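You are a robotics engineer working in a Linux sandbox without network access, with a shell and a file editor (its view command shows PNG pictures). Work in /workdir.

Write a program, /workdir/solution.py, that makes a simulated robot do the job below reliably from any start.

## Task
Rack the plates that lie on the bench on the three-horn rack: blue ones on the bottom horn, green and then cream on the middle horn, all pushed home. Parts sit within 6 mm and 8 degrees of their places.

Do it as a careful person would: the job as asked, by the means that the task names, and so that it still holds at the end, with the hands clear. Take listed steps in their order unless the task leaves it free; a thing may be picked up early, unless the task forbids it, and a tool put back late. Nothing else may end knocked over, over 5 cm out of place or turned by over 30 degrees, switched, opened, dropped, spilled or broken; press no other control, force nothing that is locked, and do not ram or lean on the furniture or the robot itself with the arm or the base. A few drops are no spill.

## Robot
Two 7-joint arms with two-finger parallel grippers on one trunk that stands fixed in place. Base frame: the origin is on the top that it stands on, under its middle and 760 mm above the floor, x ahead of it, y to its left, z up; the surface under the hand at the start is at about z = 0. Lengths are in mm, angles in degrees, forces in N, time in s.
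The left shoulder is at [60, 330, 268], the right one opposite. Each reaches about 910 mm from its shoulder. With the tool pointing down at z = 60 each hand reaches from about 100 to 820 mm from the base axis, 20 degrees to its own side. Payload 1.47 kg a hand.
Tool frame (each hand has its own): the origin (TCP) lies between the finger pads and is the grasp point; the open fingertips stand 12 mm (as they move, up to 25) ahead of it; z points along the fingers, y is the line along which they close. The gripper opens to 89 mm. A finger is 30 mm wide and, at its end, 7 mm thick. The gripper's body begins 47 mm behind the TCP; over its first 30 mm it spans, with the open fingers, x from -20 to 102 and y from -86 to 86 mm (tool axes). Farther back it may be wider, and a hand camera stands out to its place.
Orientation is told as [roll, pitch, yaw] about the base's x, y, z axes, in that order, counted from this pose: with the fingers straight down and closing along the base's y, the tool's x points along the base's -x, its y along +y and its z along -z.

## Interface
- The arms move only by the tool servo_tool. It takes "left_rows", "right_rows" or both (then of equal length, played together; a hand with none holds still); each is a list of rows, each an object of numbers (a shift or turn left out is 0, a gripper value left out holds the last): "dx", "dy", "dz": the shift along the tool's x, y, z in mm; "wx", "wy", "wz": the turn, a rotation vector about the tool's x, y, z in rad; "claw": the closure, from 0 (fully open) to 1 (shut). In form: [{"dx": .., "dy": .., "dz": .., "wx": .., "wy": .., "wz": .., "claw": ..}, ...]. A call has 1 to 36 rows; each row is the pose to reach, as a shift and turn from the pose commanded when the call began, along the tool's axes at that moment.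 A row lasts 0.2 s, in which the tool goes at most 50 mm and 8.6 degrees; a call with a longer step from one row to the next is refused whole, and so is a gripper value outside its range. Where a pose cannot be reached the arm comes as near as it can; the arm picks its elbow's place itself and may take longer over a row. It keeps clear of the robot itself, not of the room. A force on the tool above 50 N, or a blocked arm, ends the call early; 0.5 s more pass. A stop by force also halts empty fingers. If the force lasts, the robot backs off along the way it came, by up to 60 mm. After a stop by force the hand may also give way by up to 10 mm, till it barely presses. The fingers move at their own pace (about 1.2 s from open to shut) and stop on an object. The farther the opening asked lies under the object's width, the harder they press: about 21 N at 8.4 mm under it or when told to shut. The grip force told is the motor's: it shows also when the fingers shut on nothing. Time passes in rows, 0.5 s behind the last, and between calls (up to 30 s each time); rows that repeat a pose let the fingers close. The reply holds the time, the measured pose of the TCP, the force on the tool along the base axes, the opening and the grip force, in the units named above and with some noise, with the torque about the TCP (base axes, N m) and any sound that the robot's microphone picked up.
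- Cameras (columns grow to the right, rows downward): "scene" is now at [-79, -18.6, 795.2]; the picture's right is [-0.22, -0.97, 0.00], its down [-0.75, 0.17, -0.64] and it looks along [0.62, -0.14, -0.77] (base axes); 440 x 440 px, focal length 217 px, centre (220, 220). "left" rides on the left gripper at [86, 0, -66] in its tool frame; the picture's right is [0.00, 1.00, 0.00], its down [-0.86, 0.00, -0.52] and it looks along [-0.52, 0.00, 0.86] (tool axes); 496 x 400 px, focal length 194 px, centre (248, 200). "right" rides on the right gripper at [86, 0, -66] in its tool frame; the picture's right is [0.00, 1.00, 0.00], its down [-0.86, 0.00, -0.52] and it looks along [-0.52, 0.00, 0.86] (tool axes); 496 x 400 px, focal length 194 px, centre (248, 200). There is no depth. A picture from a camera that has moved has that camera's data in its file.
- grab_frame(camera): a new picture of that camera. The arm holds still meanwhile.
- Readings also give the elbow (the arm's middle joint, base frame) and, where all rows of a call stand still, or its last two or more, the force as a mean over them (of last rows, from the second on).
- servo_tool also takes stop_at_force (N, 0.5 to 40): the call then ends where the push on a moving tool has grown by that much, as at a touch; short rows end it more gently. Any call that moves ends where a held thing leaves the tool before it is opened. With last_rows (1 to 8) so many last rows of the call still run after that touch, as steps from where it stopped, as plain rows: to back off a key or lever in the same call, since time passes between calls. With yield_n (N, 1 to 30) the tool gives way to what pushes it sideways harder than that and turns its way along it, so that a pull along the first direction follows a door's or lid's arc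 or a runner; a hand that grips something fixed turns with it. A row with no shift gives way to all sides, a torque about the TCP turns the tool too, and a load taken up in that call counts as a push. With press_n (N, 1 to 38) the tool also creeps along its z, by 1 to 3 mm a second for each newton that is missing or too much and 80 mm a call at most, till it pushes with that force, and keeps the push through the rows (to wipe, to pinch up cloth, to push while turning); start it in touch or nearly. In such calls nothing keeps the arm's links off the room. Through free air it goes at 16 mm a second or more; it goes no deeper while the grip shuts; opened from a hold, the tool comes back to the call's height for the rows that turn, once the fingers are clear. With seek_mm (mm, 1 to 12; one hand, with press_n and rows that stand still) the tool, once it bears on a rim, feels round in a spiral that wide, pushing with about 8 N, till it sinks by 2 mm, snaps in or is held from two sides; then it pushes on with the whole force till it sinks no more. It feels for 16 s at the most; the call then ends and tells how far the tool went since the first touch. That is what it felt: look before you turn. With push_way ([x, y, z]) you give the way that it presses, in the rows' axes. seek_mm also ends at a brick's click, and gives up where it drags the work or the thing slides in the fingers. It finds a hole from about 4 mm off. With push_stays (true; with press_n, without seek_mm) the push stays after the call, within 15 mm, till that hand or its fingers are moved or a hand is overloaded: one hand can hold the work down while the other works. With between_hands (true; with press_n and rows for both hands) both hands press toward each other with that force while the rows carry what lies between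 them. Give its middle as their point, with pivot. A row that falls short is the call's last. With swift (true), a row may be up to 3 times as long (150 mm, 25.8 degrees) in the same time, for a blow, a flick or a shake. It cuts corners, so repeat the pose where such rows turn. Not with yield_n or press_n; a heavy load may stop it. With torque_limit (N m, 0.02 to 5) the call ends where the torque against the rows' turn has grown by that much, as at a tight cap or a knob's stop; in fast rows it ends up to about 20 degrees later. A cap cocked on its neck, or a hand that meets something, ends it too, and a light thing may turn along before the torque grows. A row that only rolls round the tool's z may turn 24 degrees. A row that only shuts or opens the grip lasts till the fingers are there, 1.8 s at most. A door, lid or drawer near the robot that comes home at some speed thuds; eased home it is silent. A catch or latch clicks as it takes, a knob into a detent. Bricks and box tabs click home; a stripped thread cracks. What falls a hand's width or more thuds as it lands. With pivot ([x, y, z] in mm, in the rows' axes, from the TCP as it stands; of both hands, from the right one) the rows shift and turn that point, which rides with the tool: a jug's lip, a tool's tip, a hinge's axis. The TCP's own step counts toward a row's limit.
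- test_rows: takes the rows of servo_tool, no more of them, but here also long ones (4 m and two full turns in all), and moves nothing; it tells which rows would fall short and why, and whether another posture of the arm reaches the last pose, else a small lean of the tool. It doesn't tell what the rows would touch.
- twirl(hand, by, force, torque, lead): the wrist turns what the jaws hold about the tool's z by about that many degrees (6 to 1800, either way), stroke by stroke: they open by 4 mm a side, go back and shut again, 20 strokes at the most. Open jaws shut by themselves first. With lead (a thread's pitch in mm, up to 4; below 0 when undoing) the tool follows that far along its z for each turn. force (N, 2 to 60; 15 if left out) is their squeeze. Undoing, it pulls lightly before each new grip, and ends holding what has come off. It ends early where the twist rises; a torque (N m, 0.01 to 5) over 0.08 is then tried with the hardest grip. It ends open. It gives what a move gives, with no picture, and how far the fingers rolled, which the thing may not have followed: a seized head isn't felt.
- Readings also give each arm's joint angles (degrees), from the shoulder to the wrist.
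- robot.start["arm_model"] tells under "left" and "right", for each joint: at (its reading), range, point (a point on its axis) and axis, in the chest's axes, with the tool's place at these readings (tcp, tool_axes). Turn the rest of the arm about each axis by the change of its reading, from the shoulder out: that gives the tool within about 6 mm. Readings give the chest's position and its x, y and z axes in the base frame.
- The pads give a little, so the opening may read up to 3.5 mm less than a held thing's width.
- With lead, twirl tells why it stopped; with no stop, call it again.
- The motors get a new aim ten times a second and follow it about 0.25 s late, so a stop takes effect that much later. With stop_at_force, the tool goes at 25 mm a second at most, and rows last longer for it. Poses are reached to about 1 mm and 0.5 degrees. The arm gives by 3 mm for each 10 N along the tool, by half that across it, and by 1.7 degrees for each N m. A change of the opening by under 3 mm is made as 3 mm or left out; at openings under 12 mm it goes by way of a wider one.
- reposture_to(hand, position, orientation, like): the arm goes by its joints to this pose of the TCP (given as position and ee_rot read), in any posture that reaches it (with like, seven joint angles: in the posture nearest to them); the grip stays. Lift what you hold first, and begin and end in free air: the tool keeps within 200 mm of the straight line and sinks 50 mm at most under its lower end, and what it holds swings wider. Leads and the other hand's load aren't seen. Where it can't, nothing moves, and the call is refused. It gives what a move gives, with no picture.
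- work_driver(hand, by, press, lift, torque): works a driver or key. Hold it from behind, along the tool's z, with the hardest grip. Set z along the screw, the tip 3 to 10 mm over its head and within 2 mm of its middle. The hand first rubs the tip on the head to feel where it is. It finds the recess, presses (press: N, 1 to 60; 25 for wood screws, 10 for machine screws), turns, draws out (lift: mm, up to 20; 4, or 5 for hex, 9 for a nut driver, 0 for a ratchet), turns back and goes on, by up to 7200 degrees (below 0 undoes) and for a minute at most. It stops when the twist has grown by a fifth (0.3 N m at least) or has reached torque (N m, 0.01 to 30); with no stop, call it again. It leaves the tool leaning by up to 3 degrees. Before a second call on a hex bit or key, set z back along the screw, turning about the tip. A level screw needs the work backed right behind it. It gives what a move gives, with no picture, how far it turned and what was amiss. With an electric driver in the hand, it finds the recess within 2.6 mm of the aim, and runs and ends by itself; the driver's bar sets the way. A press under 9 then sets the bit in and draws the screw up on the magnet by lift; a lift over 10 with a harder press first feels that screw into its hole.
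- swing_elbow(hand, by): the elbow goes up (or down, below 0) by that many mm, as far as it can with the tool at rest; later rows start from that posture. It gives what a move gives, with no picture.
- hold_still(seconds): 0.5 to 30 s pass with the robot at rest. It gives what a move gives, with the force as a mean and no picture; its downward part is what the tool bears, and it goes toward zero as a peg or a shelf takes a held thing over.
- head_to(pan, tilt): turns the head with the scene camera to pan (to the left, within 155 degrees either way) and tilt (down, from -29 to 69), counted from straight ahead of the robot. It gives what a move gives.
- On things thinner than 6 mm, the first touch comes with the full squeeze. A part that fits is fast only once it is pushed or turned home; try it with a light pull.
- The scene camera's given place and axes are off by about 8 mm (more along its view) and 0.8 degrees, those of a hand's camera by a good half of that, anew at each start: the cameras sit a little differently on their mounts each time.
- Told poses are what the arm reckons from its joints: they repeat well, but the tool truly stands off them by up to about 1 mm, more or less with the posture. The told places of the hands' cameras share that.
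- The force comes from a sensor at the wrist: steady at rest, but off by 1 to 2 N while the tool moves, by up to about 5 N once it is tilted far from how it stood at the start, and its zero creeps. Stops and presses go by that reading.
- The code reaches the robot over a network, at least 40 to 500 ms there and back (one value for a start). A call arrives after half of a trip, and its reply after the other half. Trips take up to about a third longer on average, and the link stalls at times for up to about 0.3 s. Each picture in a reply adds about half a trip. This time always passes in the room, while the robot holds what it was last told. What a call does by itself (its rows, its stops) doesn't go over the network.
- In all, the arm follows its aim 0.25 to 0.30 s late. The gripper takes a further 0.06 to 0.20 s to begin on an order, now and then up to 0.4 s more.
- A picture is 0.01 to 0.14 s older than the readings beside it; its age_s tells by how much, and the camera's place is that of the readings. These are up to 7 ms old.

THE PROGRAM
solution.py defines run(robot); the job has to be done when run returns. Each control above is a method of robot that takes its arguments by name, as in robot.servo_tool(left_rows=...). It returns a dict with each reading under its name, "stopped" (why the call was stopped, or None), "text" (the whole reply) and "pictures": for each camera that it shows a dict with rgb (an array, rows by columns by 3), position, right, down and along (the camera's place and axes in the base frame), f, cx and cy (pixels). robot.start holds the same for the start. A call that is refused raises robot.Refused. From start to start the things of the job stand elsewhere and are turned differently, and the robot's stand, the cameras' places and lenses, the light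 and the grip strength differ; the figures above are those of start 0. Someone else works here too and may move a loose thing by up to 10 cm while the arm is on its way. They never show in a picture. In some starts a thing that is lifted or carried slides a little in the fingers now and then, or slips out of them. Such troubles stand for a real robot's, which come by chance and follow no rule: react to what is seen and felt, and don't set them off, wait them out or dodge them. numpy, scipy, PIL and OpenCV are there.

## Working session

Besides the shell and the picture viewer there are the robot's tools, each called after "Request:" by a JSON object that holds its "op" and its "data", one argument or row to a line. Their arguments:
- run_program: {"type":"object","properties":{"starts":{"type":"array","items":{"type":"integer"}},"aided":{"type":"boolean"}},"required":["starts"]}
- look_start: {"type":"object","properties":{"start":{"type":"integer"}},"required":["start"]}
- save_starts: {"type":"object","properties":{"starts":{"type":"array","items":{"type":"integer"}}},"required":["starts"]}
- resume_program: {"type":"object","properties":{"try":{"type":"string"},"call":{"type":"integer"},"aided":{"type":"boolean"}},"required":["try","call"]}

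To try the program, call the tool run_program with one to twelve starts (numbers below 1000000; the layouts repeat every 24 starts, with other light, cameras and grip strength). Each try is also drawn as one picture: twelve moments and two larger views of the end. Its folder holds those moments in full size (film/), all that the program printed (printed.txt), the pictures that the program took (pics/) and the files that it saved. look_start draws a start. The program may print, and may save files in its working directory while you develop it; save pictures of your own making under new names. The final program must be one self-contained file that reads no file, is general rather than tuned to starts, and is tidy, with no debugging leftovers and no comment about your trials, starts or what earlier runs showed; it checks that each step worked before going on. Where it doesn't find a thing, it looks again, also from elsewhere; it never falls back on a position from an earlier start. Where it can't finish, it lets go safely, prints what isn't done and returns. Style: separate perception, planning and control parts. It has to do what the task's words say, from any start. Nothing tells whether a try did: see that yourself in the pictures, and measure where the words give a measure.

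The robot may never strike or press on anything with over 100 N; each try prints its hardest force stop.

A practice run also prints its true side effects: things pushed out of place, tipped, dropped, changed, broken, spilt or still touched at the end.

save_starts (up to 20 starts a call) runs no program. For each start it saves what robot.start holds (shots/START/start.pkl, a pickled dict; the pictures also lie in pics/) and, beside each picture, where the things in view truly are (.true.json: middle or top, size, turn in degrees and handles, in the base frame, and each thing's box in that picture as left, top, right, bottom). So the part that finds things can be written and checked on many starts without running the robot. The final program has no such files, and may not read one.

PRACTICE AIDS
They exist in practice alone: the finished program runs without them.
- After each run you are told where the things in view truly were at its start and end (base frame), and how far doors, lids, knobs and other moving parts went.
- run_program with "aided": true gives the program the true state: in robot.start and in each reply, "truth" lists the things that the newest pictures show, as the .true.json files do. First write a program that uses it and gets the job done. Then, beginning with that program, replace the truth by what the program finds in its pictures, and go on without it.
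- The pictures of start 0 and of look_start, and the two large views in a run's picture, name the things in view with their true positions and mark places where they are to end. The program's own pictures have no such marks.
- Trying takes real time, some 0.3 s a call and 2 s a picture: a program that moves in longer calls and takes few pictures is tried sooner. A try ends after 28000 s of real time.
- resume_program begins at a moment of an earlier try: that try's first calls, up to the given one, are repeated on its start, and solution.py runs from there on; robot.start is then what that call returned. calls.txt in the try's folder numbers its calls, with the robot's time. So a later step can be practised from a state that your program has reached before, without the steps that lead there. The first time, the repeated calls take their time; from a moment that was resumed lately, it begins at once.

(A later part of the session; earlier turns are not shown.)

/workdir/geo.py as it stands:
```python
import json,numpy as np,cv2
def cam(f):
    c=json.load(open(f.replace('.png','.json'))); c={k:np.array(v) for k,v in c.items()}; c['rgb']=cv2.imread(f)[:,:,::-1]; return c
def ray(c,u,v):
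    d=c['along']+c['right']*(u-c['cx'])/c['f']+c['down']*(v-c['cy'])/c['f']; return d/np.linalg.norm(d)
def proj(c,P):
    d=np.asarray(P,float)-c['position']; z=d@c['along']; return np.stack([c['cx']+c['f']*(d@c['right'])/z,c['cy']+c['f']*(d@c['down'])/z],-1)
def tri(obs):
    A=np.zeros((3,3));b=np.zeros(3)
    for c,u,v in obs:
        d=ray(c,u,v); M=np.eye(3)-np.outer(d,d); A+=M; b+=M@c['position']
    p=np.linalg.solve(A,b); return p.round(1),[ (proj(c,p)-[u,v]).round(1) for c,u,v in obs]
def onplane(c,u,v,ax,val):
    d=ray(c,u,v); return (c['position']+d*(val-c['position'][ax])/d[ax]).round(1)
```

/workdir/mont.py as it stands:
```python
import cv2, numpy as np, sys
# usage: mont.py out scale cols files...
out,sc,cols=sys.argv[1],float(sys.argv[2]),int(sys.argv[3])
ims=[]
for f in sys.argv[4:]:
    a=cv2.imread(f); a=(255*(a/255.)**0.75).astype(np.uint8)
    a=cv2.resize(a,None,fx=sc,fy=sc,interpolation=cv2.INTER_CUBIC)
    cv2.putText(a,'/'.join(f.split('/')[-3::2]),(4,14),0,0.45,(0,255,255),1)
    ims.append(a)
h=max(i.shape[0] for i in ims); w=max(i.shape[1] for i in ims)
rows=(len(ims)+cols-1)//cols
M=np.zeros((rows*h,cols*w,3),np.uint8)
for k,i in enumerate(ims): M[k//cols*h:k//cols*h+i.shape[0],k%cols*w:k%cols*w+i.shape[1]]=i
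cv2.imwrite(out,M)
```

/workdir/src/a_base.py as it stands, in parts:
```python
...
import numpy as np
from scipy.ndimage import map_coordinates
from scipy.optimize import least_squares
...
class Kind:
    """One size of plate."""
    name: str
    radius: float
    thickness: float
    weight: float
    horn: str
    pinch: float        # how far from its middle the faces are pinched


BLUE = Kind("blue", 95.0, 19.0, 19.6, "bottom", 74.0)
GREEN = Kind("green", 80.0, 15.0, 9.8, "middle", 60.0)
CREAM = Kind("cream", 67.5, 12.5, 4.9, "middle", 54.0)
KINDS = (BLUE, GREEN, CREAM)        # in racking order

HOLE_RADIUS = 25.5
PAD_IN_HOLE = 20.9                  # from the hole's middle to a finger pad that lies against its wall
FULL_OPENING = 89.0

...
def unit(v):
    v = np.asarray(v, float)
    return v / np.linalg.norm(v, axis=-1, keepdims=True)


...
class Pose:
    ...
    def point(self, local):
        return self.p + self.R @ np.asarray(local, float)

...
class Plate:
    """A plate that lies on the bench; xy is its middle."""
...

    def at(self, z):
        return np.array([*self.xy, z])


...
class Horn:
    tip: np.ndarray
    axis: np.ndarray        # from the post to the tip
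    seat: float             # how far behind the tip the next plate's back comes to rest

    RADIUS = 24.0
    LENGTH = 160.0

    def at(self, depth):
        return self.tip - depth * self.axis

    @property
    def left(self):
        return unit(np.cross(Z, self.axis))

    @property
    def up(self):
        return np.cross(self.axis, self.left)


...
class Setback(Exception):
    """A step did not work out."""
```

View /tmp/m.png

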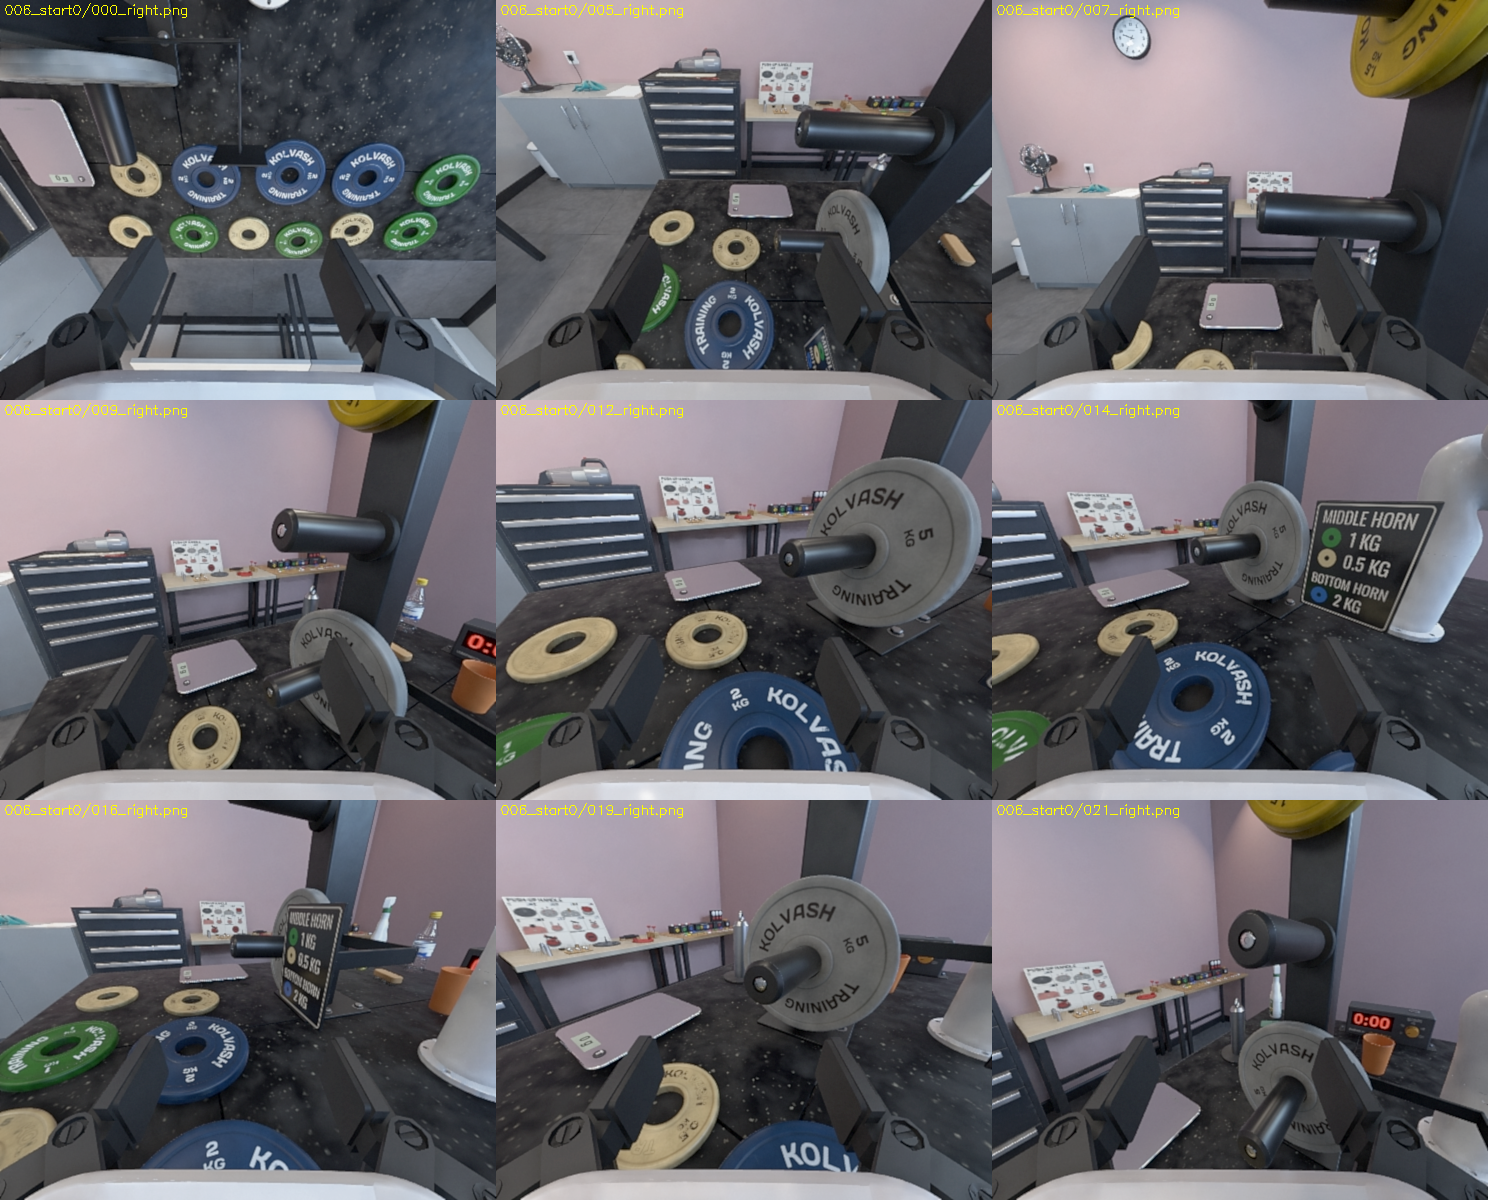

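```bash
cd /workdir && P=runs/008_start0/pics; python3 mont.py /tmp/m.png 1.0 3 $P/014_left.png $P/024_right.png $P/028_right.png $P/038_left.png $P/044_right.png $P/049_right.png; cat $P/044_right.json | head -c 600; ls $P | head -50 | tr '\n' ' '; python3 -c "
import json;t=json.load(open('shots/0/pics/000_right.true.json'));print(json.dumps(t)[:1500])"
```

```text
{"position": [443.2, -483.8, 226.6], "right": [0.9981, -0.0011, 0.0603], "down": [-0.0587, -0.2499, 0.9665], "along": [0.014, -0.9683, -0.2496], "f": 194.3, "cx": 248.0, "cy": 200.0, "age_s": 0.044}000_left.json 000_left.png 000_right.json 000_right.png 000_scene.json 000_scene.png 014_left.json 014_left.png 024_right.json 024_right.png 025_left.json 025_left.png 028_right.json 028_right.png 029_scene.json 029_scene.png 038_left.json 038_left.png 039_right.json 039_right.png 044_right.json 044_right.png 049_right.json 049_right.png {"time_s": 0.0, "things": [{"name": "two-kilo weight plate", "centre": [465.0, -37.0, 10.0], "size": [190.0, 190.0, 19.0], "yaw": 87.0, "tilt": 0, "foot_top_z": [0.0, 19.0], "box": [330, 142, 404, 207]}, {"name": "two-kilo weight plate", "centre": [475.0, -482.0, 10.0], "size": [190.0, 190.0, 19.0], "yaw": 87.0, "tilt": 0, "foot_top_z": [0.0, 19.0], "box": [171, 144, 240, 208]}, {"name": "two-kilo weight plate", "centre": [460.0, -251.0, 10.0], "size": [190.0, 190.0, 19.0], "yaw": 90.0, "tilt": 0, "foot_top_z": [0.0, 19.0], "box": [255, 139, 325, 205]}, {"name": "one-kilo weight plate", "centre": [478.0, 193.0, 8.0], "size": [160.0, 160.0, 15.0], "yaw": 88.0, "tilt": 0, "foot_top_z": [0.0, 15.0], "box": [413, 154, 480, 206]}, {"name": "one-kilo weight plate", "centre": [661.0, 170.0, 8.0], "size": [160.0, 160.0, 15.0], "yaw": 87.0, "tilt": 0, "foot_top_z": [0.0, 15.0], "box": [382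, 211, 437, 250]}, {"name": "one-kilo weight plate", "centre": [705.0, -191.0, 8.0], "size": [160.0, 160.0, 15.0], "yaw": 94.0, "tilt": 0, "foot_top_z": [0.0, 15.0], "box": [274, 221, 322, 258]}, {"name": "one-kilo weight plate", "centre": [682.0, -543.0, 8.0], "size": [160.0, 160.0, 15.0], "yaw": 99.0, "tilt": 0, "foot_top_z": [0.0, 15.0], "box": [170, 214, 218, 252]}, {"name": "half-kilo weight plate", "centre": [468.0, -677.0, 6.0], "size": [135.0, 135.0, 12.0], "yaw": 87.0, "tilt": 0, "foot_top_z": [0.0, 13.0], "box": [110, 152, 162, 196]}, {"name": "half-kilo weight plate", "centre": [657.0, -22
```

View /tmp/m.png

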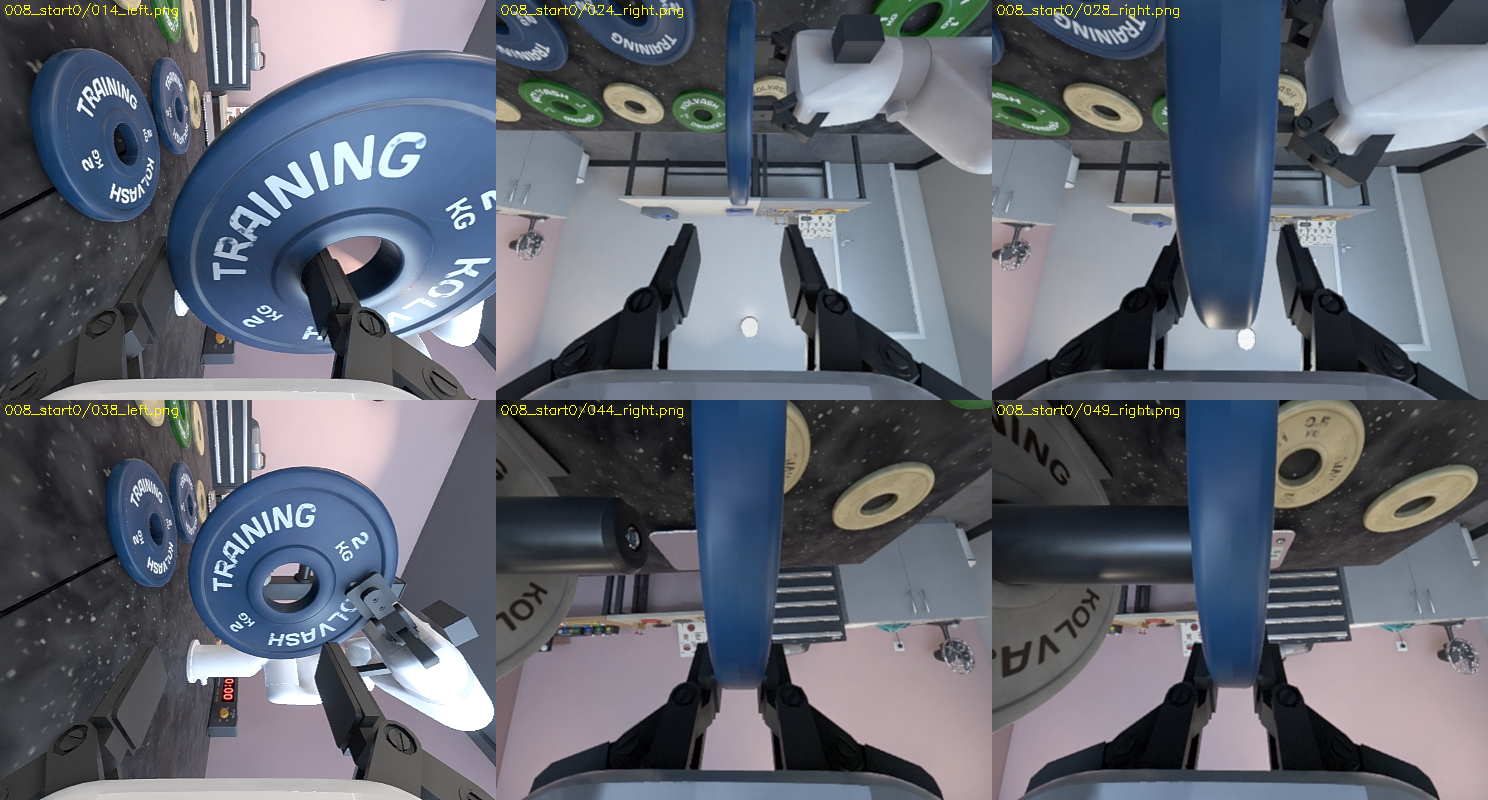

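```bash
cd /workdir && python3 - <<'E'
import cv2,numpy as np
ims=[cv2.resize(cv2.imread(f'shots/{i}/pics/000_right.png'),None,fx=.55,fy=.55,interpolation=cv2.INTER_AREA) for i in range(24)]
for i,a in enumerate(ims): cv2.putText(a,str(i),(4,14),0,.5,(0,255,255),1)
cv2.imwrite('/tmp/m.png',np.vstack([np.hstack(ims[k*6:k*6+6]) for k in range(4)]))
E
```

```text
(no output)
```

View /tmp/m.png

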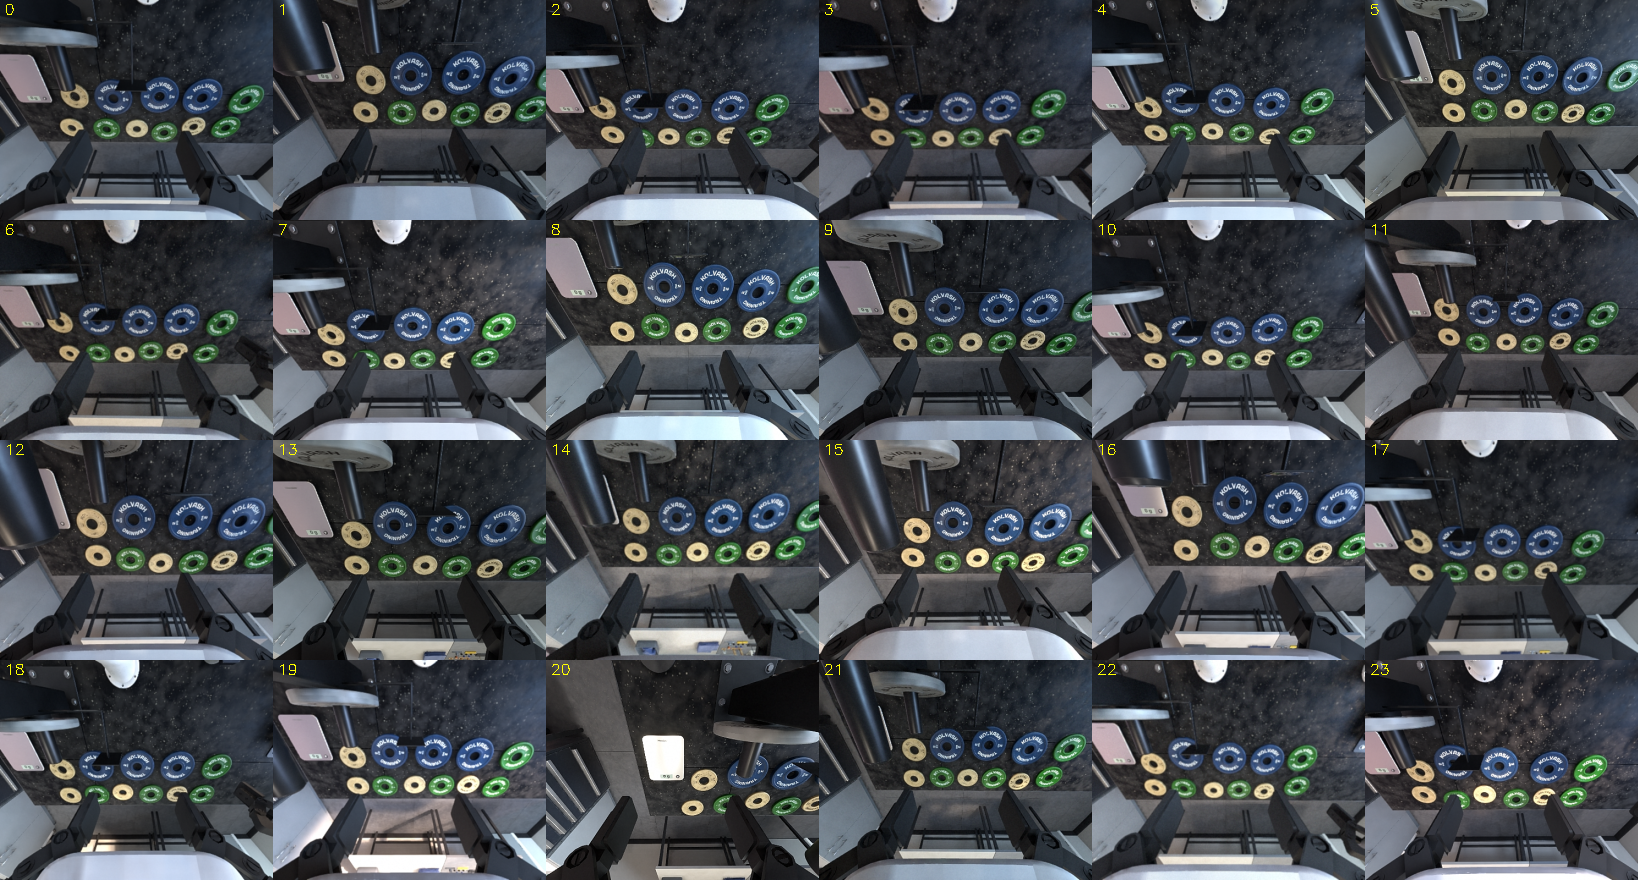

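```bash
cd /workdir && cat > colstat.py <<'E'
import json,numpy as np,cv2,geo
import matplotlib; matplotlib.use('Agg'); import matplotlib.pyplot as plt
K={'two':(95,19,'b'),'one':(80,15,'g'),'hal':(67.5,12.5,'orange')}
fig,ax=plt.subplots(1,2,figsize=(15,7))
rng=np.random.default_rng(0)
for s in range(24):
  for c in ('left','right','scene'):
    f=f'shots/{s}/pics/000_{c}.png'; C=geo.cam(f); T=[t for t in json.load(open(f.replace('.png','.true.json')))['things'] if 'weight plate' in t['name'] and t['centre'][2]<15]
    img=cv2.GaussianBlur(C['rgb'].astype(np.float32),(0,0),.7)
    def samp(P):
        uv=geo.proj(C,P); ok=(uv[:,0]>1)&(uv[:,0]<img.shape[1]-2)&(uv[:,1]>1)&(uv[:,1]<(215 if c!='scene' else 438))
        return img[uv[ok,1].astype(int),uv[ok,0].astype(int)]
    out=[]
    for t in T:
        R,th,col=K[t['name'][:3]]; a=rng.uniform(0,7,60); r=rng.uniform(35,R-12,60)
        px=samp(np.c_[t['centre'][0]+r*np.cos(a),t['centre'][1]+r*np.sin(a),np.full(60,th)])
        if len(px)>50: out.append((np.median(px,0),col))
    P=np.c_[rng.uniform(380,750,300),rng.uniform(-750,350,300),np.zeros(300)]
    P=P[np.min([np.hypot(*(P[:,:2]-t['centre'][:2]).T)-K[t['name'][:3]][0] for t in T],0)>20]
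    out+=[(p,'k') for p in samp(P)[:25]]
    for p,col in out:
        p=p+8; ax[0].plot(np.log(p[2]/p[0]),np.log(p[1]/np.sqrt(p[0]*p[2])),'.',color=col,ms=3); ax[1].plot(np.log(p[2]/p[0]),p.mean()-8,'.',color=col,ms=3)
ax[0].grid();ax[1].grid();plt.tight_layout();plt.savefig('/tmp/m.png',dpi=80)
E
python3 colstat.py 2>&1 | tail -3; python3 -c "
import json
for s in (0,1,2,15,17): print([json.load(open(f'shots/{s}/pics/000_{c}.json'))['f'] for c in ('left','right','scene')])"
```

```text
    import matplotlib; matplotlib.use('Agg'); import matplotlib.pyplot as plt
    ^^^^^^^^^^^^^^^^^
ModuleNotFoundError: No module named 'matplotlib'
[194.3, 194.3, 217.4]
[194.3, 194.3, 169.2]
[194.3, 194.3, 190.4]
[194.3, 194.3, 174.0]
[194.3, 194.3, 176.5]
```

View /tmp/m.png

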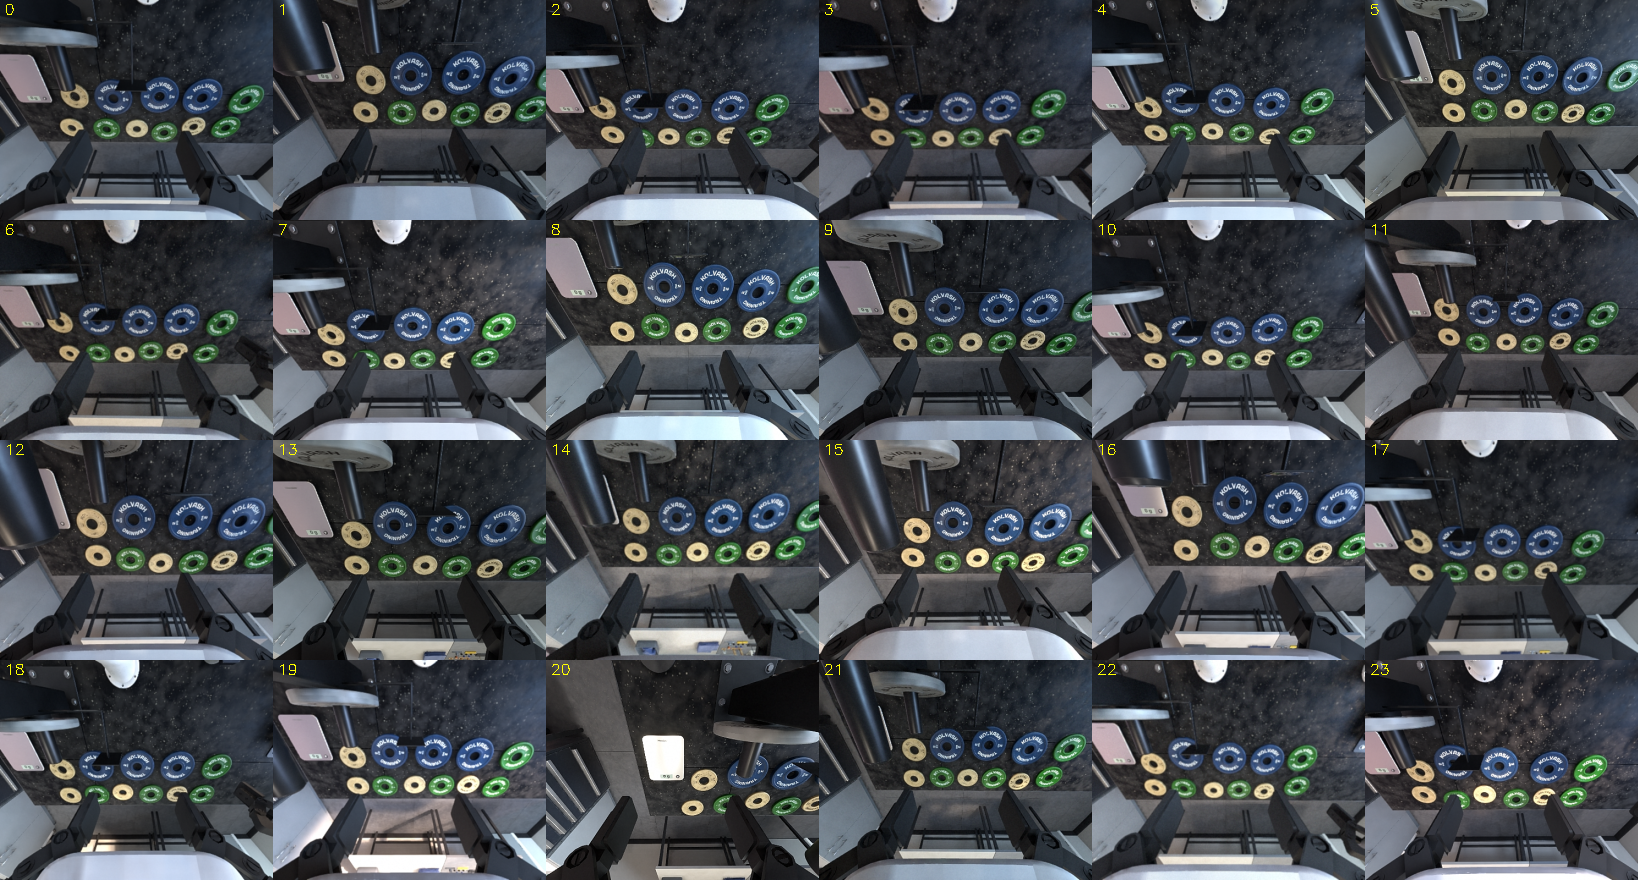

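```bash
cd /workdir && python3 - <<'E'
s=open('colstat.py').read()
s=s.replace("import matplotlib; matplotlib.use('Agg'); import matplotlib.pyplot as plt\n","").replace("fig,ax=plt.subplots(1,2,figsize=(15,7))","A={}")
s=s[:s.index("        p=p+8")]+"""        p=p+8; A.setdefault((c=='scene',col),[]).append([np.log(p[2]/p[0]),np.log(p[1]/np.sqrt(p[0]*p[2])),p.mean()-8])
np.set_printoptions(precision=2,suppress=True,linewidth=200)
for k in sorted(A): print(k,len(A[k]),*np.percentile(A[k],[1,5,50,95,99],axis=0).T)
"""
open('colstat.py','w').write(s)
E
python3 colstat.py
```

```text
(False, 'b') 135 [0.44 0.48 0.65 0.79 0.82] [-0.08 -0.07 -0.04 -0.    0.01] [ 60.42  62.68  78.13 102.18 111.37]
(False, 'g') 46 [-0.16 -0.12  0.07  0.22  0.27] [0.24 0.33 0.44 0.66 0.7 ] [ 72.34  76.6   97.21 132.79 158.86]
(False, 'k') 1173 [-0.11 -0.04  0.09  0.29  0.42] [-0.07 -0.05 -0.02  0.02  0.03] [22.48 28.52 46.76 68.69 86.19]
(False, 'orange') 36 [-0.45 -0.43 -0.37 -0.3  -0.27] [0.05 0.06 0.08 0.1  0.1 ] [136.57 142.51 166.51 193.87 197.95]
(True, 'b') 72 [0.29 0.42 0.57 0.72 0.74] [-0.08 -0.08 -0.04  0.01  0.03] [ 29.27  34.74  59.17  76.89 109.06]
(True, 'g') 96 [-0.14 -0.11 -0.01  0.15  0.19] [0.16 0.31 0.43 0.55 0.61] [ 37.79  49.32  65.5   89.91 101.64]
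(True, 'k') 600 [-0.13 -0.05  0.06  0.29  0.47] [-0.07 -0.05 -0.01  0.06  0.29] [ 17.43  21.38  32.72  59.03 245.9 ]
(True, 'orange') 96 [-0.44 -0.42 -0.29  0.14  0.34] [-0.04 -0.02  0.07  0.1   0.13] [ 30.02  45.54 125.45 244.95 248.72]
```

```bash
cd /workdir && python3 - <<'E'
import cv2,numpy as np
def crop(f,u,v,r=45,s=4.4):
    a=cv2.imread(f); a=cv2.copyMakeBorder(a,r,r,r,r,0)[v:v+2*r,u:u+2*r]; a=(255*(a/255.)**0.7).astype(np.uint8); return cv2.resize(a,None,fx=s,fy=s,interpolation=cv2.INTER_CUBIC)
P='runs/006_start0/pics/';Q='runs/008_start0/pics/'
A=[crop(P+'021_right.png',268,138),crop(P+'019_right.png',275,180),crop(P+'009_right.png',300,130),crop(P+'007_right.png',290,212),
crop(Q+'044_right.png',120,137),crop(Q+'028_right.png',232,300),crop(Q+'044_right.png',242,262),crop(Q+'038_left.png',295,185)]
cv2.imwrite('/tmp/m.png',np.vstack([np.hstack(A[:4]),np.hstack(A[4:])]))
E
```

```text
(no output)
```

View /tmp/m.png

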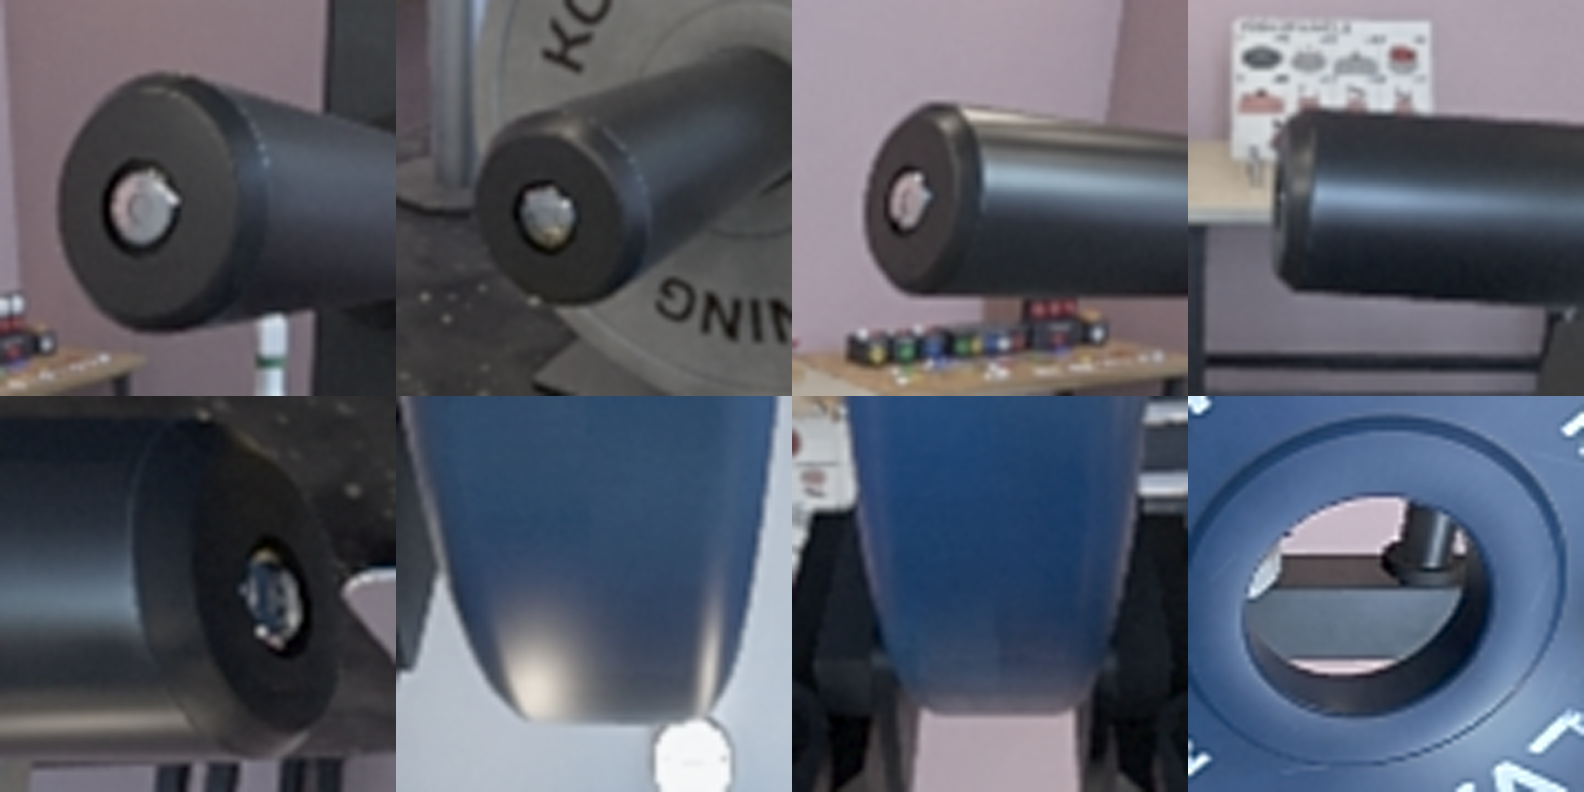

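```bash
cd /workdir && python3 - <<'E'
import geo,json
c=geo.cam('runs/006_start0/pics/012_right.png'); print(geo.onplane(c,372,255,2,0),geo.onplane(c,310,207,2,0))
c=geo.cam('runs/006_start0/pics/019_right.png'); print(geo.onplane(c,757-496,1024-800,2,0),geo.onplane(c,850-496,1047-800,2,0))
c=geo.cam('shots/20/pics/000_right.png'); print(geo.onplane(c,307,115,2,5),geo.onplane(c,307,5,2,5))
c=geo.cam('shots/10/pics/000_right.png'); print(geo.onplane(c,140,100,2,5),geo.onplane(c,130,5,2,5))
names={}
for s in range(24):
  for k in ('left','right','scene'):
    for t in json.load(open(f'shots/{s}/pics/000_{k}.true.json'))['things']:
        if 'weight plate' not in t['name'] or t['centre'][2]>20: names.setdefault(t['name'],{})[s]=(t['centre'],t['size'])
for n,v in names.items(): print(n,len(v),list(v.values())[0])
E
```

```text
[ 252.  -528.6    0. ] [ 243.  -681.5    0. ]
[ 236.5 -688.2    0. ] [ 207.  -511.9    0. ]
[ 235.3 -678.9    5. ] [  63.3 -705.7    5. ]
[ 247.2 -502.3    5. ] [  86.7 -475.6    5. ]
one-and-a-half-kilo weight plate 18 ([229.0, -600.0, 600.0], [175.0, 175.0, 18.0])
five-kilo weight plate 18 ([233.0, -600.0, 145.0], [230.0, 230.0, 26.0])
loading pin 1 ([30.0, -875.0, 105.0], [124.0, 124.0, 210.0])
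check scale 1 ([390.0, -880.0, 9.0], [170.0, 220.0, 18.0])
```

```bash
cd /workdir && cat > src/b_sight.py <<'E'
# ======================================================================================
# Perception: plates, the rack and the cameras' mounts, from pictures
# ======================================================================================


class View:
    """A picture and where it was taken. mount is the camera's error: a shift and a turn in its own axes."""

    def __init__(self, picture, mount, on_hand=True):
        axes = np.column_stack([picture[key] for key in ("right", "down", "along")])
        self.told = Pose(np.array(picture["position"], float), Rotation.from_matrix(axes).as_matrix())
        self.mount, self.f = mount, picture["f"]
        self.middle = np.array([picture["cx"], picture["cy"]]) - 0.5
        self.rgb = np.asarray(picture["rgb"], np.float32)
        self.size = np.array(self.rgb.shape[1::-1])
        self.free_rows = self.middle[1] + 0.09 * self.f if on_hand else self.size[1]      # fingers show below

    def eye(self, mount=None):
        mount = self.mount if mount is None else mount
        return Pose(self.told.point(mount[:3]), self.told.R @ Rotation.from_rotvec(np.radians(mount[3:])).as_matrix())

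    def project(self, points, mount=None):
        eye = self.eye(mount)
        local = (points - eye.p) @ eye.R
        return self.middle + self.f * local[..., :2] / np.maximum(local[..., 2:], 1e-3)

    def shows(self, pixels, border=1.0):
        return ((pixels >= border) & (pixels <= [self.size[0] - 1 - border, self.free_rows - 1 - border])).all(axis=-1)

    def colours(self, pixels):
        where = np.moveaxis(pixels[..., ::-1], -1, 0)
        return np.stack([map_coordinates(self.rgb[..., c], where, order=1, mode="nearest") for c in range(3)], axis=-1)


@dataclass
class Trace:
    """Points on a thing's outline and the edges found for them in a view."""
    view: View
    points: np.ndarray
    edges: np.ndarray
    outward: np.ndarray
    share: float            # of the outline

    @classmethod
    def follow(cls, view, points, normals, reach, strength, least):
        """Takes the strongest edge within reach pixels of each point; strength rates changes of colour."""
        pixels = view.project(points)
        seen = view.shows(pixels, reach / 2)
        pixels, points = pixels[seen], points[seen]
        outward = unit(view.project(points + 0.1 * normals[seen]) - pixels)
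        steps = np.arange(-reach - 2, reach + 2.1, 0.5)
        colours = view.colours(pixels[:, None] + steps[:, None] * outward[:, None])
        profile = strength(2 * gaussian_filter1d(colours, 1.6, axis=1, order=1))[:, 3:-3]
        peak = np.clip(profile.argmax(axis=1), 1, profile.shape[1] - 2)
        before, top, after = (profile[np.arange(len(peak)), peak + k] for k in (-1, 0, 1))
        found = (top > least) & (top > np.maximum(before, after))
        offset = steps[3:-3][peak] + 0.25 * (after - before) / np.maximum(2 * top - before - after, 1e-6)
        edges = pixels + offset[:, None] * outward
        return cls(view, points[found], edges[found], outward[found], found.sum() / len(seen))

    def misses(self, shift=0.0, mount=None):
        """How far the edges lie outside the outline, in pixels, with the thing shifted so."""
        return np.einsum("na,na->n", self.edges - self.view.project(self.points + shift, mount), self.outward)


def robust_fit(misses, guess):
    return least_squares(misses, guess, loss="cauchy", f_scale=0.5, x_scale="jac", max_nfev=40).x


def plate_outline(kind, centre, normal, eye, count=90):
    """Points and outward normals along the silhouette of a plate, whose rim has round edges."""
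    first = unit(np.cross(normal, X if abs(normal[0]) < 0.9 else Y))
    angles = np.linspace(0, 2 * np.pi, count, endpoint=False)[:, None]
    radial = np.cos(angles) * first + np.sin(angles) * np.cross(normal, first)
    points, normals = [], []
    for face in (normal, -normal):
        core = centre + (kind.radius - RIM_EDGE) * radial + (kind.thickness / 2 - RIM_EDGE) * face
        up, out = (core - eye) @ face, np.einsum("na,na->n", core - eye, radial)
        across = unit(up[:, None] * radial - out[:, None] * face) * np.sign(up)[:, None]
        keep = across @ face >= 0
        points.append((core + RIM_EDGE * across)[keep])
        normals.append(across[keep])
    return np.vstack(points), np.vstack(normals)


def likeness(kind, colours, bench):
    """From 0 to 1: how much these colours look like that kind of plate beside a bench of this colour."""
    red, green, blue = np.moveaxis(np.log((colours + 8) / (bench + 8)), -1, 0)
    leafy = green - (red + blue) / 2
    tests = {"blue": [(blue - red - 0.28) / 0.16, (0.16 - leafy) / 0.1],
             "green": [(leafy - 0.2) / 0.12],
             "cream": [(red - blue - 0.17) / 0.12, (green - 0.5) / 0.3, (0.22 - leafy) / 0.08]}[kind.name]
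    return np.clip(0.5 + np.min(tests, axis=0), 0, 1)


def trace_plate(view, plate, reach):
    points, normals = plate_outline(plate.kind, plate.centre, Z, view.eye().p)
    return Trace.follow(view, points, normals, reach, lambda change: -change @ plate.kind.tint, 3.0)


def fit_plate(view, plate):
    """The plate where its outline fits the picture, or None where it does not."""
    for reach in (6, 4, 3):
        trace = trace_plate(view, plate, reach)
        if trace.share < 0.4:
            return None
        x, y, swell = robust_fit(lambda v: np.r_[trace.misses([*v[:2], 0]) - v[2], 2 * v[2]], np.zeros(3))
        plate = Plate(plate.kind, plate.xy + [x, y])
    fitting = trace.share * np.mean(np.abs(trace.misses([x, y, 0]) - swell) < 1.2)
    return plate if fitting > 0.38 else None


def find_plates(view):
    """The plates that lie flat on the bench in this view."""
    cell = 4.0
    x, y = np.meshgrid(np.arange(-100, 950, cell), np.arange(-1100, 700, cell), indexing="ij")
    pixels = view.project(np.stack([x, y, np.full_like(x, 15.0)], axis=-1))
    seen = view.shows(pixels)
    if seen.sum() < 1000:
        return []
    colours = view.colours(pixels)
    darker = colours[seen][colours[seen].sum(axis=1) < np.percentile(colours[seen].sum(axis=1), 60)]
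    bench = np.median(darker, axis=0)
    radii = cell * np.hypot(*np.mgrid[-30:31, -30:31])
    plates = []
    for kind in KINDS:
        like = likeness(kind, colours, bench) * seen

        def mean_over(inner, outer):
            kernel = ((radii >= inner) & (radii < outer)).astype(float)
            shown, alike = (cv2.filter2D(a, -1, kernel / kernel.sum(), borderType=cv2.BORDER_CONSTANT)
                            for a in (seen.astype(float), like))
            return alike / np.maximum(shown, 0.6)

        score = (mean_over(HOLE_RADIUS + 6, kind.radius - 3) - 0.8 * mean_over(kind.radius + 6, kind.radius + 20)
                 - 0.3 * mean_over(0, HOLE_RADIUS - 6))
        while score.max() > 0.35:
            at = np.unravel_index(score.argmax(), score.shape)
            score[np.hypot(x - x[at], y - y[at]) < 1.5 * kind.radius] = 0
            plates.append(fit_plate(view, Plate(kind, np.array([x[at], y[at]]))))
    return [plate for plate in plates if plate]


def calibrate(views):
    """The mount of a hand's camera that makes the plates agree between its views."""
    plates, sightings = [], []
    for view in views:
        for plate in find_plates(view):
            same = [k for k, known in enumerate(plates) if known.is_near(plate, 35)]
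            if not same:
                plates.append(plate)
            sightings.append((same[0] if same else len(plates) - 1, plate, view))
    if len(sightings) - len(plates) < 5:
        raise Setback("too few plates are in view to calibrate the camera")
    kinds = [KINDS.index(plate.kind) for plate in plates]
    traces = [(k, np.r_[plates[k].xy - plate.xy, 0], trace_plate(view, plate, 3)) for k, plate, view in sightings]

    def misses(v):
        mount, swell, shifts = v[:6], v[6:9], np.c_[v[9:].reshape(-1, 2), np.zeros(len(plates))]
        return np.concatenate([trace.misses(apart + shifts[k], mount) - swell[kinds[k]] for k, apart, trace in traces]
                              + [mount / 20, swell / 5])

    guess = np.r_[views[0].mount, np.zeros(3 + 2 * len(plates))]
    return robust_fit(misses, least_squares(misses, guess, loss="soft_l1", x_scale="jac", max_nfev=10).x)[:6]


E
python3 - <<'E'
s=open('/workdir/src/a_base.py').read()
s=s.replace("from scipy.ndimage import map_coordinates","from scipy.ndimage import gaussian_filter1d, map_coordinates")
s=s.replace('''    weight: float
    horn: str
    pinch: float        # how far from its middle the faces are pinched
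''','''    horn: str
    pinch: float        # how far from its middle the faces are pinched
    tint: tuple         # weights of red, green and blue that set it off from the bench
''')
s=s.replace('''BLUE = Kind("blue", 95.0, 19.0, 19.6, "bottom", 74.0)
GREEN = Kind("green", 80.0, 15.0, 9.8, "middle", 60.0)
CREAM = Kind("cream", 67.5, 12.5, 4.9, "middle", 54.0)''','''BLUE = Kind("blue", 95.0, 19.0, "bottom", 74.0, (-0.9, 0.0, 1.0))
GREEN = Kind("green", 80.0, 15.0, "middle", 60.0, (-0.45, 1.0, -0.45))
CREAM = Kind("cream", 67.5, 12.5, "middle", 54.0, (0.6, 0.2, -0.5))''')
s=s.replace("HOLE_RADIUS = 25.5\n","HOLE_RADIUS = 25.5\nRIM_EDGE = 3.5                      # radius of the rim's round edges\n")
s=s.replace('''    def at(self, z):
        return np.array([*self.xy, z])
''','''    @property
    def centre(self):
        return np.array([*self.xy, self.kind.thickness / 2])

    def is_near(self, other, distance):
        return self.kind is other.kind and np.linalg.norm(self.xy - other.xy) < distance
''')
open('/workdir/src/a_base.py','w').write(s)
E
cat > dev.py <<'E'
import json,glob,pickle,time,cv2,numpy as np
np.set_printoptions(precision=2,suppress=True,linewidth=200)
def load(*parts):
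    g={'__name__':'sol'}
    import sys,types
    m=types.ModuleType('sol'); sys.modules['sol']=m
    exec(compile(''.join(open(f'/workdir/src/{p}.py').read() for p in parts),'sol','exec'),m.__dict__); return m
def pic(f):
    c=json.load(open(f.replace('.png','.json'))); c['rgb']=cv2.imread(f)[:,:,::-1]; return c
NAME={'two':'blue','one-k':'green','half':'cream'}
def truth(s):
    T={}
    for c in ('left','right','scene'):
        for t in json.load(open(f'/workdir/shots/{s%24}/pics/000_{c}.true.json'))['things']:
            for k,n in NAME.items():
                if t['name'].startswith(k): T[tuple(t['centre'])]=n
    return [(n,np.array(c[:2])) for c,n in T.items()]
SHIFT={5:-50,8:-50,16:-50,10:50}
E
cat > t1.py <<'E'
from dev import *
m=load('a_base','b_sight')
for s in range(24):
    T=truth(s); line=f'{s} {len(T)}'
    for c in ('left','right'):
        v=m.View(pic(f'shots/{s}/pics/000_{c}.png'),np.zeros(6)); t0=time.time(); P=m.find_plates(v)
        vis=sum(v.shows(v.project(np.r_[xy,10]),0) for n,xy in T)
        E=np.array([min((p.xy-xy for n,xy in T if n==p.kind.name),key=np.linalg.norm) for p in P]).reshape(-1,2)
        line+=f' | {c} {len(P)}/{vis} {E.mean(0)} sd {E.std(0)} {time.time()-t0:.1f}s'
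    print(line)
E
python3 t1.py
```

```text
0 11 | left 4/4 [ 2.95 -4.52] sd [0.22 1.79] 0.2s | right 5/5 [-1.15  2.25] sd [5.   3.46] 0.2s
1 11 | left 5/5 [2.12 2.73] sd [3.48 1.93] 0.2s | right 9/10 [-5.07  0.79] sd [2.61 3.52] 0.2s
2 11 | left 4/4 [ 7.68 -1.37] sd [2.03 2.18] 0.2s | right 5/5 [-0.2   9.81] sd [1.83 2.3 ] 0.2s
3 11 | left 4/4 [-4.44  0.91] sd [1.21 2.41] 0.2s | right 5/5 [ 3.18 -0.58] sd [0.9 3.7] 0.2s
4 11 | left 4/4 [4.4  0.13] sd [0.68 2.41] 0.2s | right 5/5 [3.58 1.13] sd [0.85 0.33] 0.2s
5 11 | left 4/4 [-4.93  6.01] sd [0.93 4.28] 0.2s | right 11/11 [ 1.56 -0.71] sd [1.89 1.34] 0.2s
6 11 | left 4/4 [ 3.26 -0.48] sd [0.44 1.19] 0.2s | right 5/5 [-0.17  7.05] sd [2.27 3.27] 0.2s
7 11 | left 5/5 [0.83 6.29] sd [2.27 2.53] 0.2s | right 5/5 [8.69 5.13] sd [1.85 2.75] 0.2s
8 11 | left 7/6 [8.61 7.4 ] sd [3.19 6.31] 0.3s | right 11/11 [ 2.5  -0.36] sd [1.25 0.98] 0.3s
9 11 | left 5/4 [2.61 1.02] sd [1.49 2.74] 0.2s | right 5/5 [-5.23  4.89] sd [1.8  0.52] 0.2s
10 11 | left 5/5 [-3.97 -0.04] sd [1.34 0.74] 0.1s | right 5/5 [9.4  2.19] sd [1.51 1.47] 0.2s
11 11 | left 4/4 [ 5.52 -4.37] sd [1.39 4.36] 0.2s | right 6/6 [0.52 6.01] sd [2.49 0.95] 0.2s
12 11 | left 5/5 [4.86 7.42] sd [1.22 1.71] 0.2s | right 7/6 [ 5.75 -1.57] sd [3.27 2.39] 0.2s
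13 11 | left 5/5 [-1.72 -0.78] sd [1.13 1.28] 0.2s | right 4/4 [-2.64  9.91] sd [1.44 6.68] 0.2s
14 11 | left 4/4 [-4.29  1.19] sd [0.59 0.3 ] 0.2s | right 11/11 [-1.6   9.85] sd [1.45 6.17] 0.2s
15 11 | left 5/5 [ 0.74 -1.73] sd [3.72 0.87] 0.2s | right 6/7 [-0.88  3.14] sd [0.92 0.6 ] 0.2s
16 11 | left 6/4 [ 3.4  -0.33] sd [2.66 4.12] 0.2s | right 9/10 [1.87 8.56] sd [2.2  5.77] 0.2s
17 11 | left 5/5 [ 5.53 -7.94] sd [1.4  2.87] 0.2s | right 5/5 [-0.13 -7.54] sd [0.92 5.3 ] 0.2s
18 11 | left 4/4 [ 6.16 -7.92] sd [2.92 3.96] 0.2s | right 5/5 [ 7.4  -2.98] sd [0.51 2.68] 0.2s
19 11 | left 4/4 [3.94 0.95] sd [1.35 0.38] 0.2s | right 5/5 [4.82 1.11] sd [1.35 5.03] 0.2s
20 11 | left 5/5 [4.18 1.11] sd [1.25 4.97] 0.2s | right 2/2 [3.98 5.05] sd [2.06 3.09] 0.1s
21 11 | left 5/5 [4.42 3.88] sd [3.55 2.29] 0.2s | right 10/9 [2.35 3.53] sd [2.96 2.48] 0.2s
22 11 | left 5/4 [6.14 8.36] sd [1.23 3.82] 0.2s | right 5/5 [ 2.12 -2.38] sd [1.64 3.94] 0.2s
23 11 | left 4/4 [-1.23 -1.24] sd [0.92 2.59] 0.2s | right 5/5 [4.8  3.02] sd [1.61 3.07] 0.2s
```

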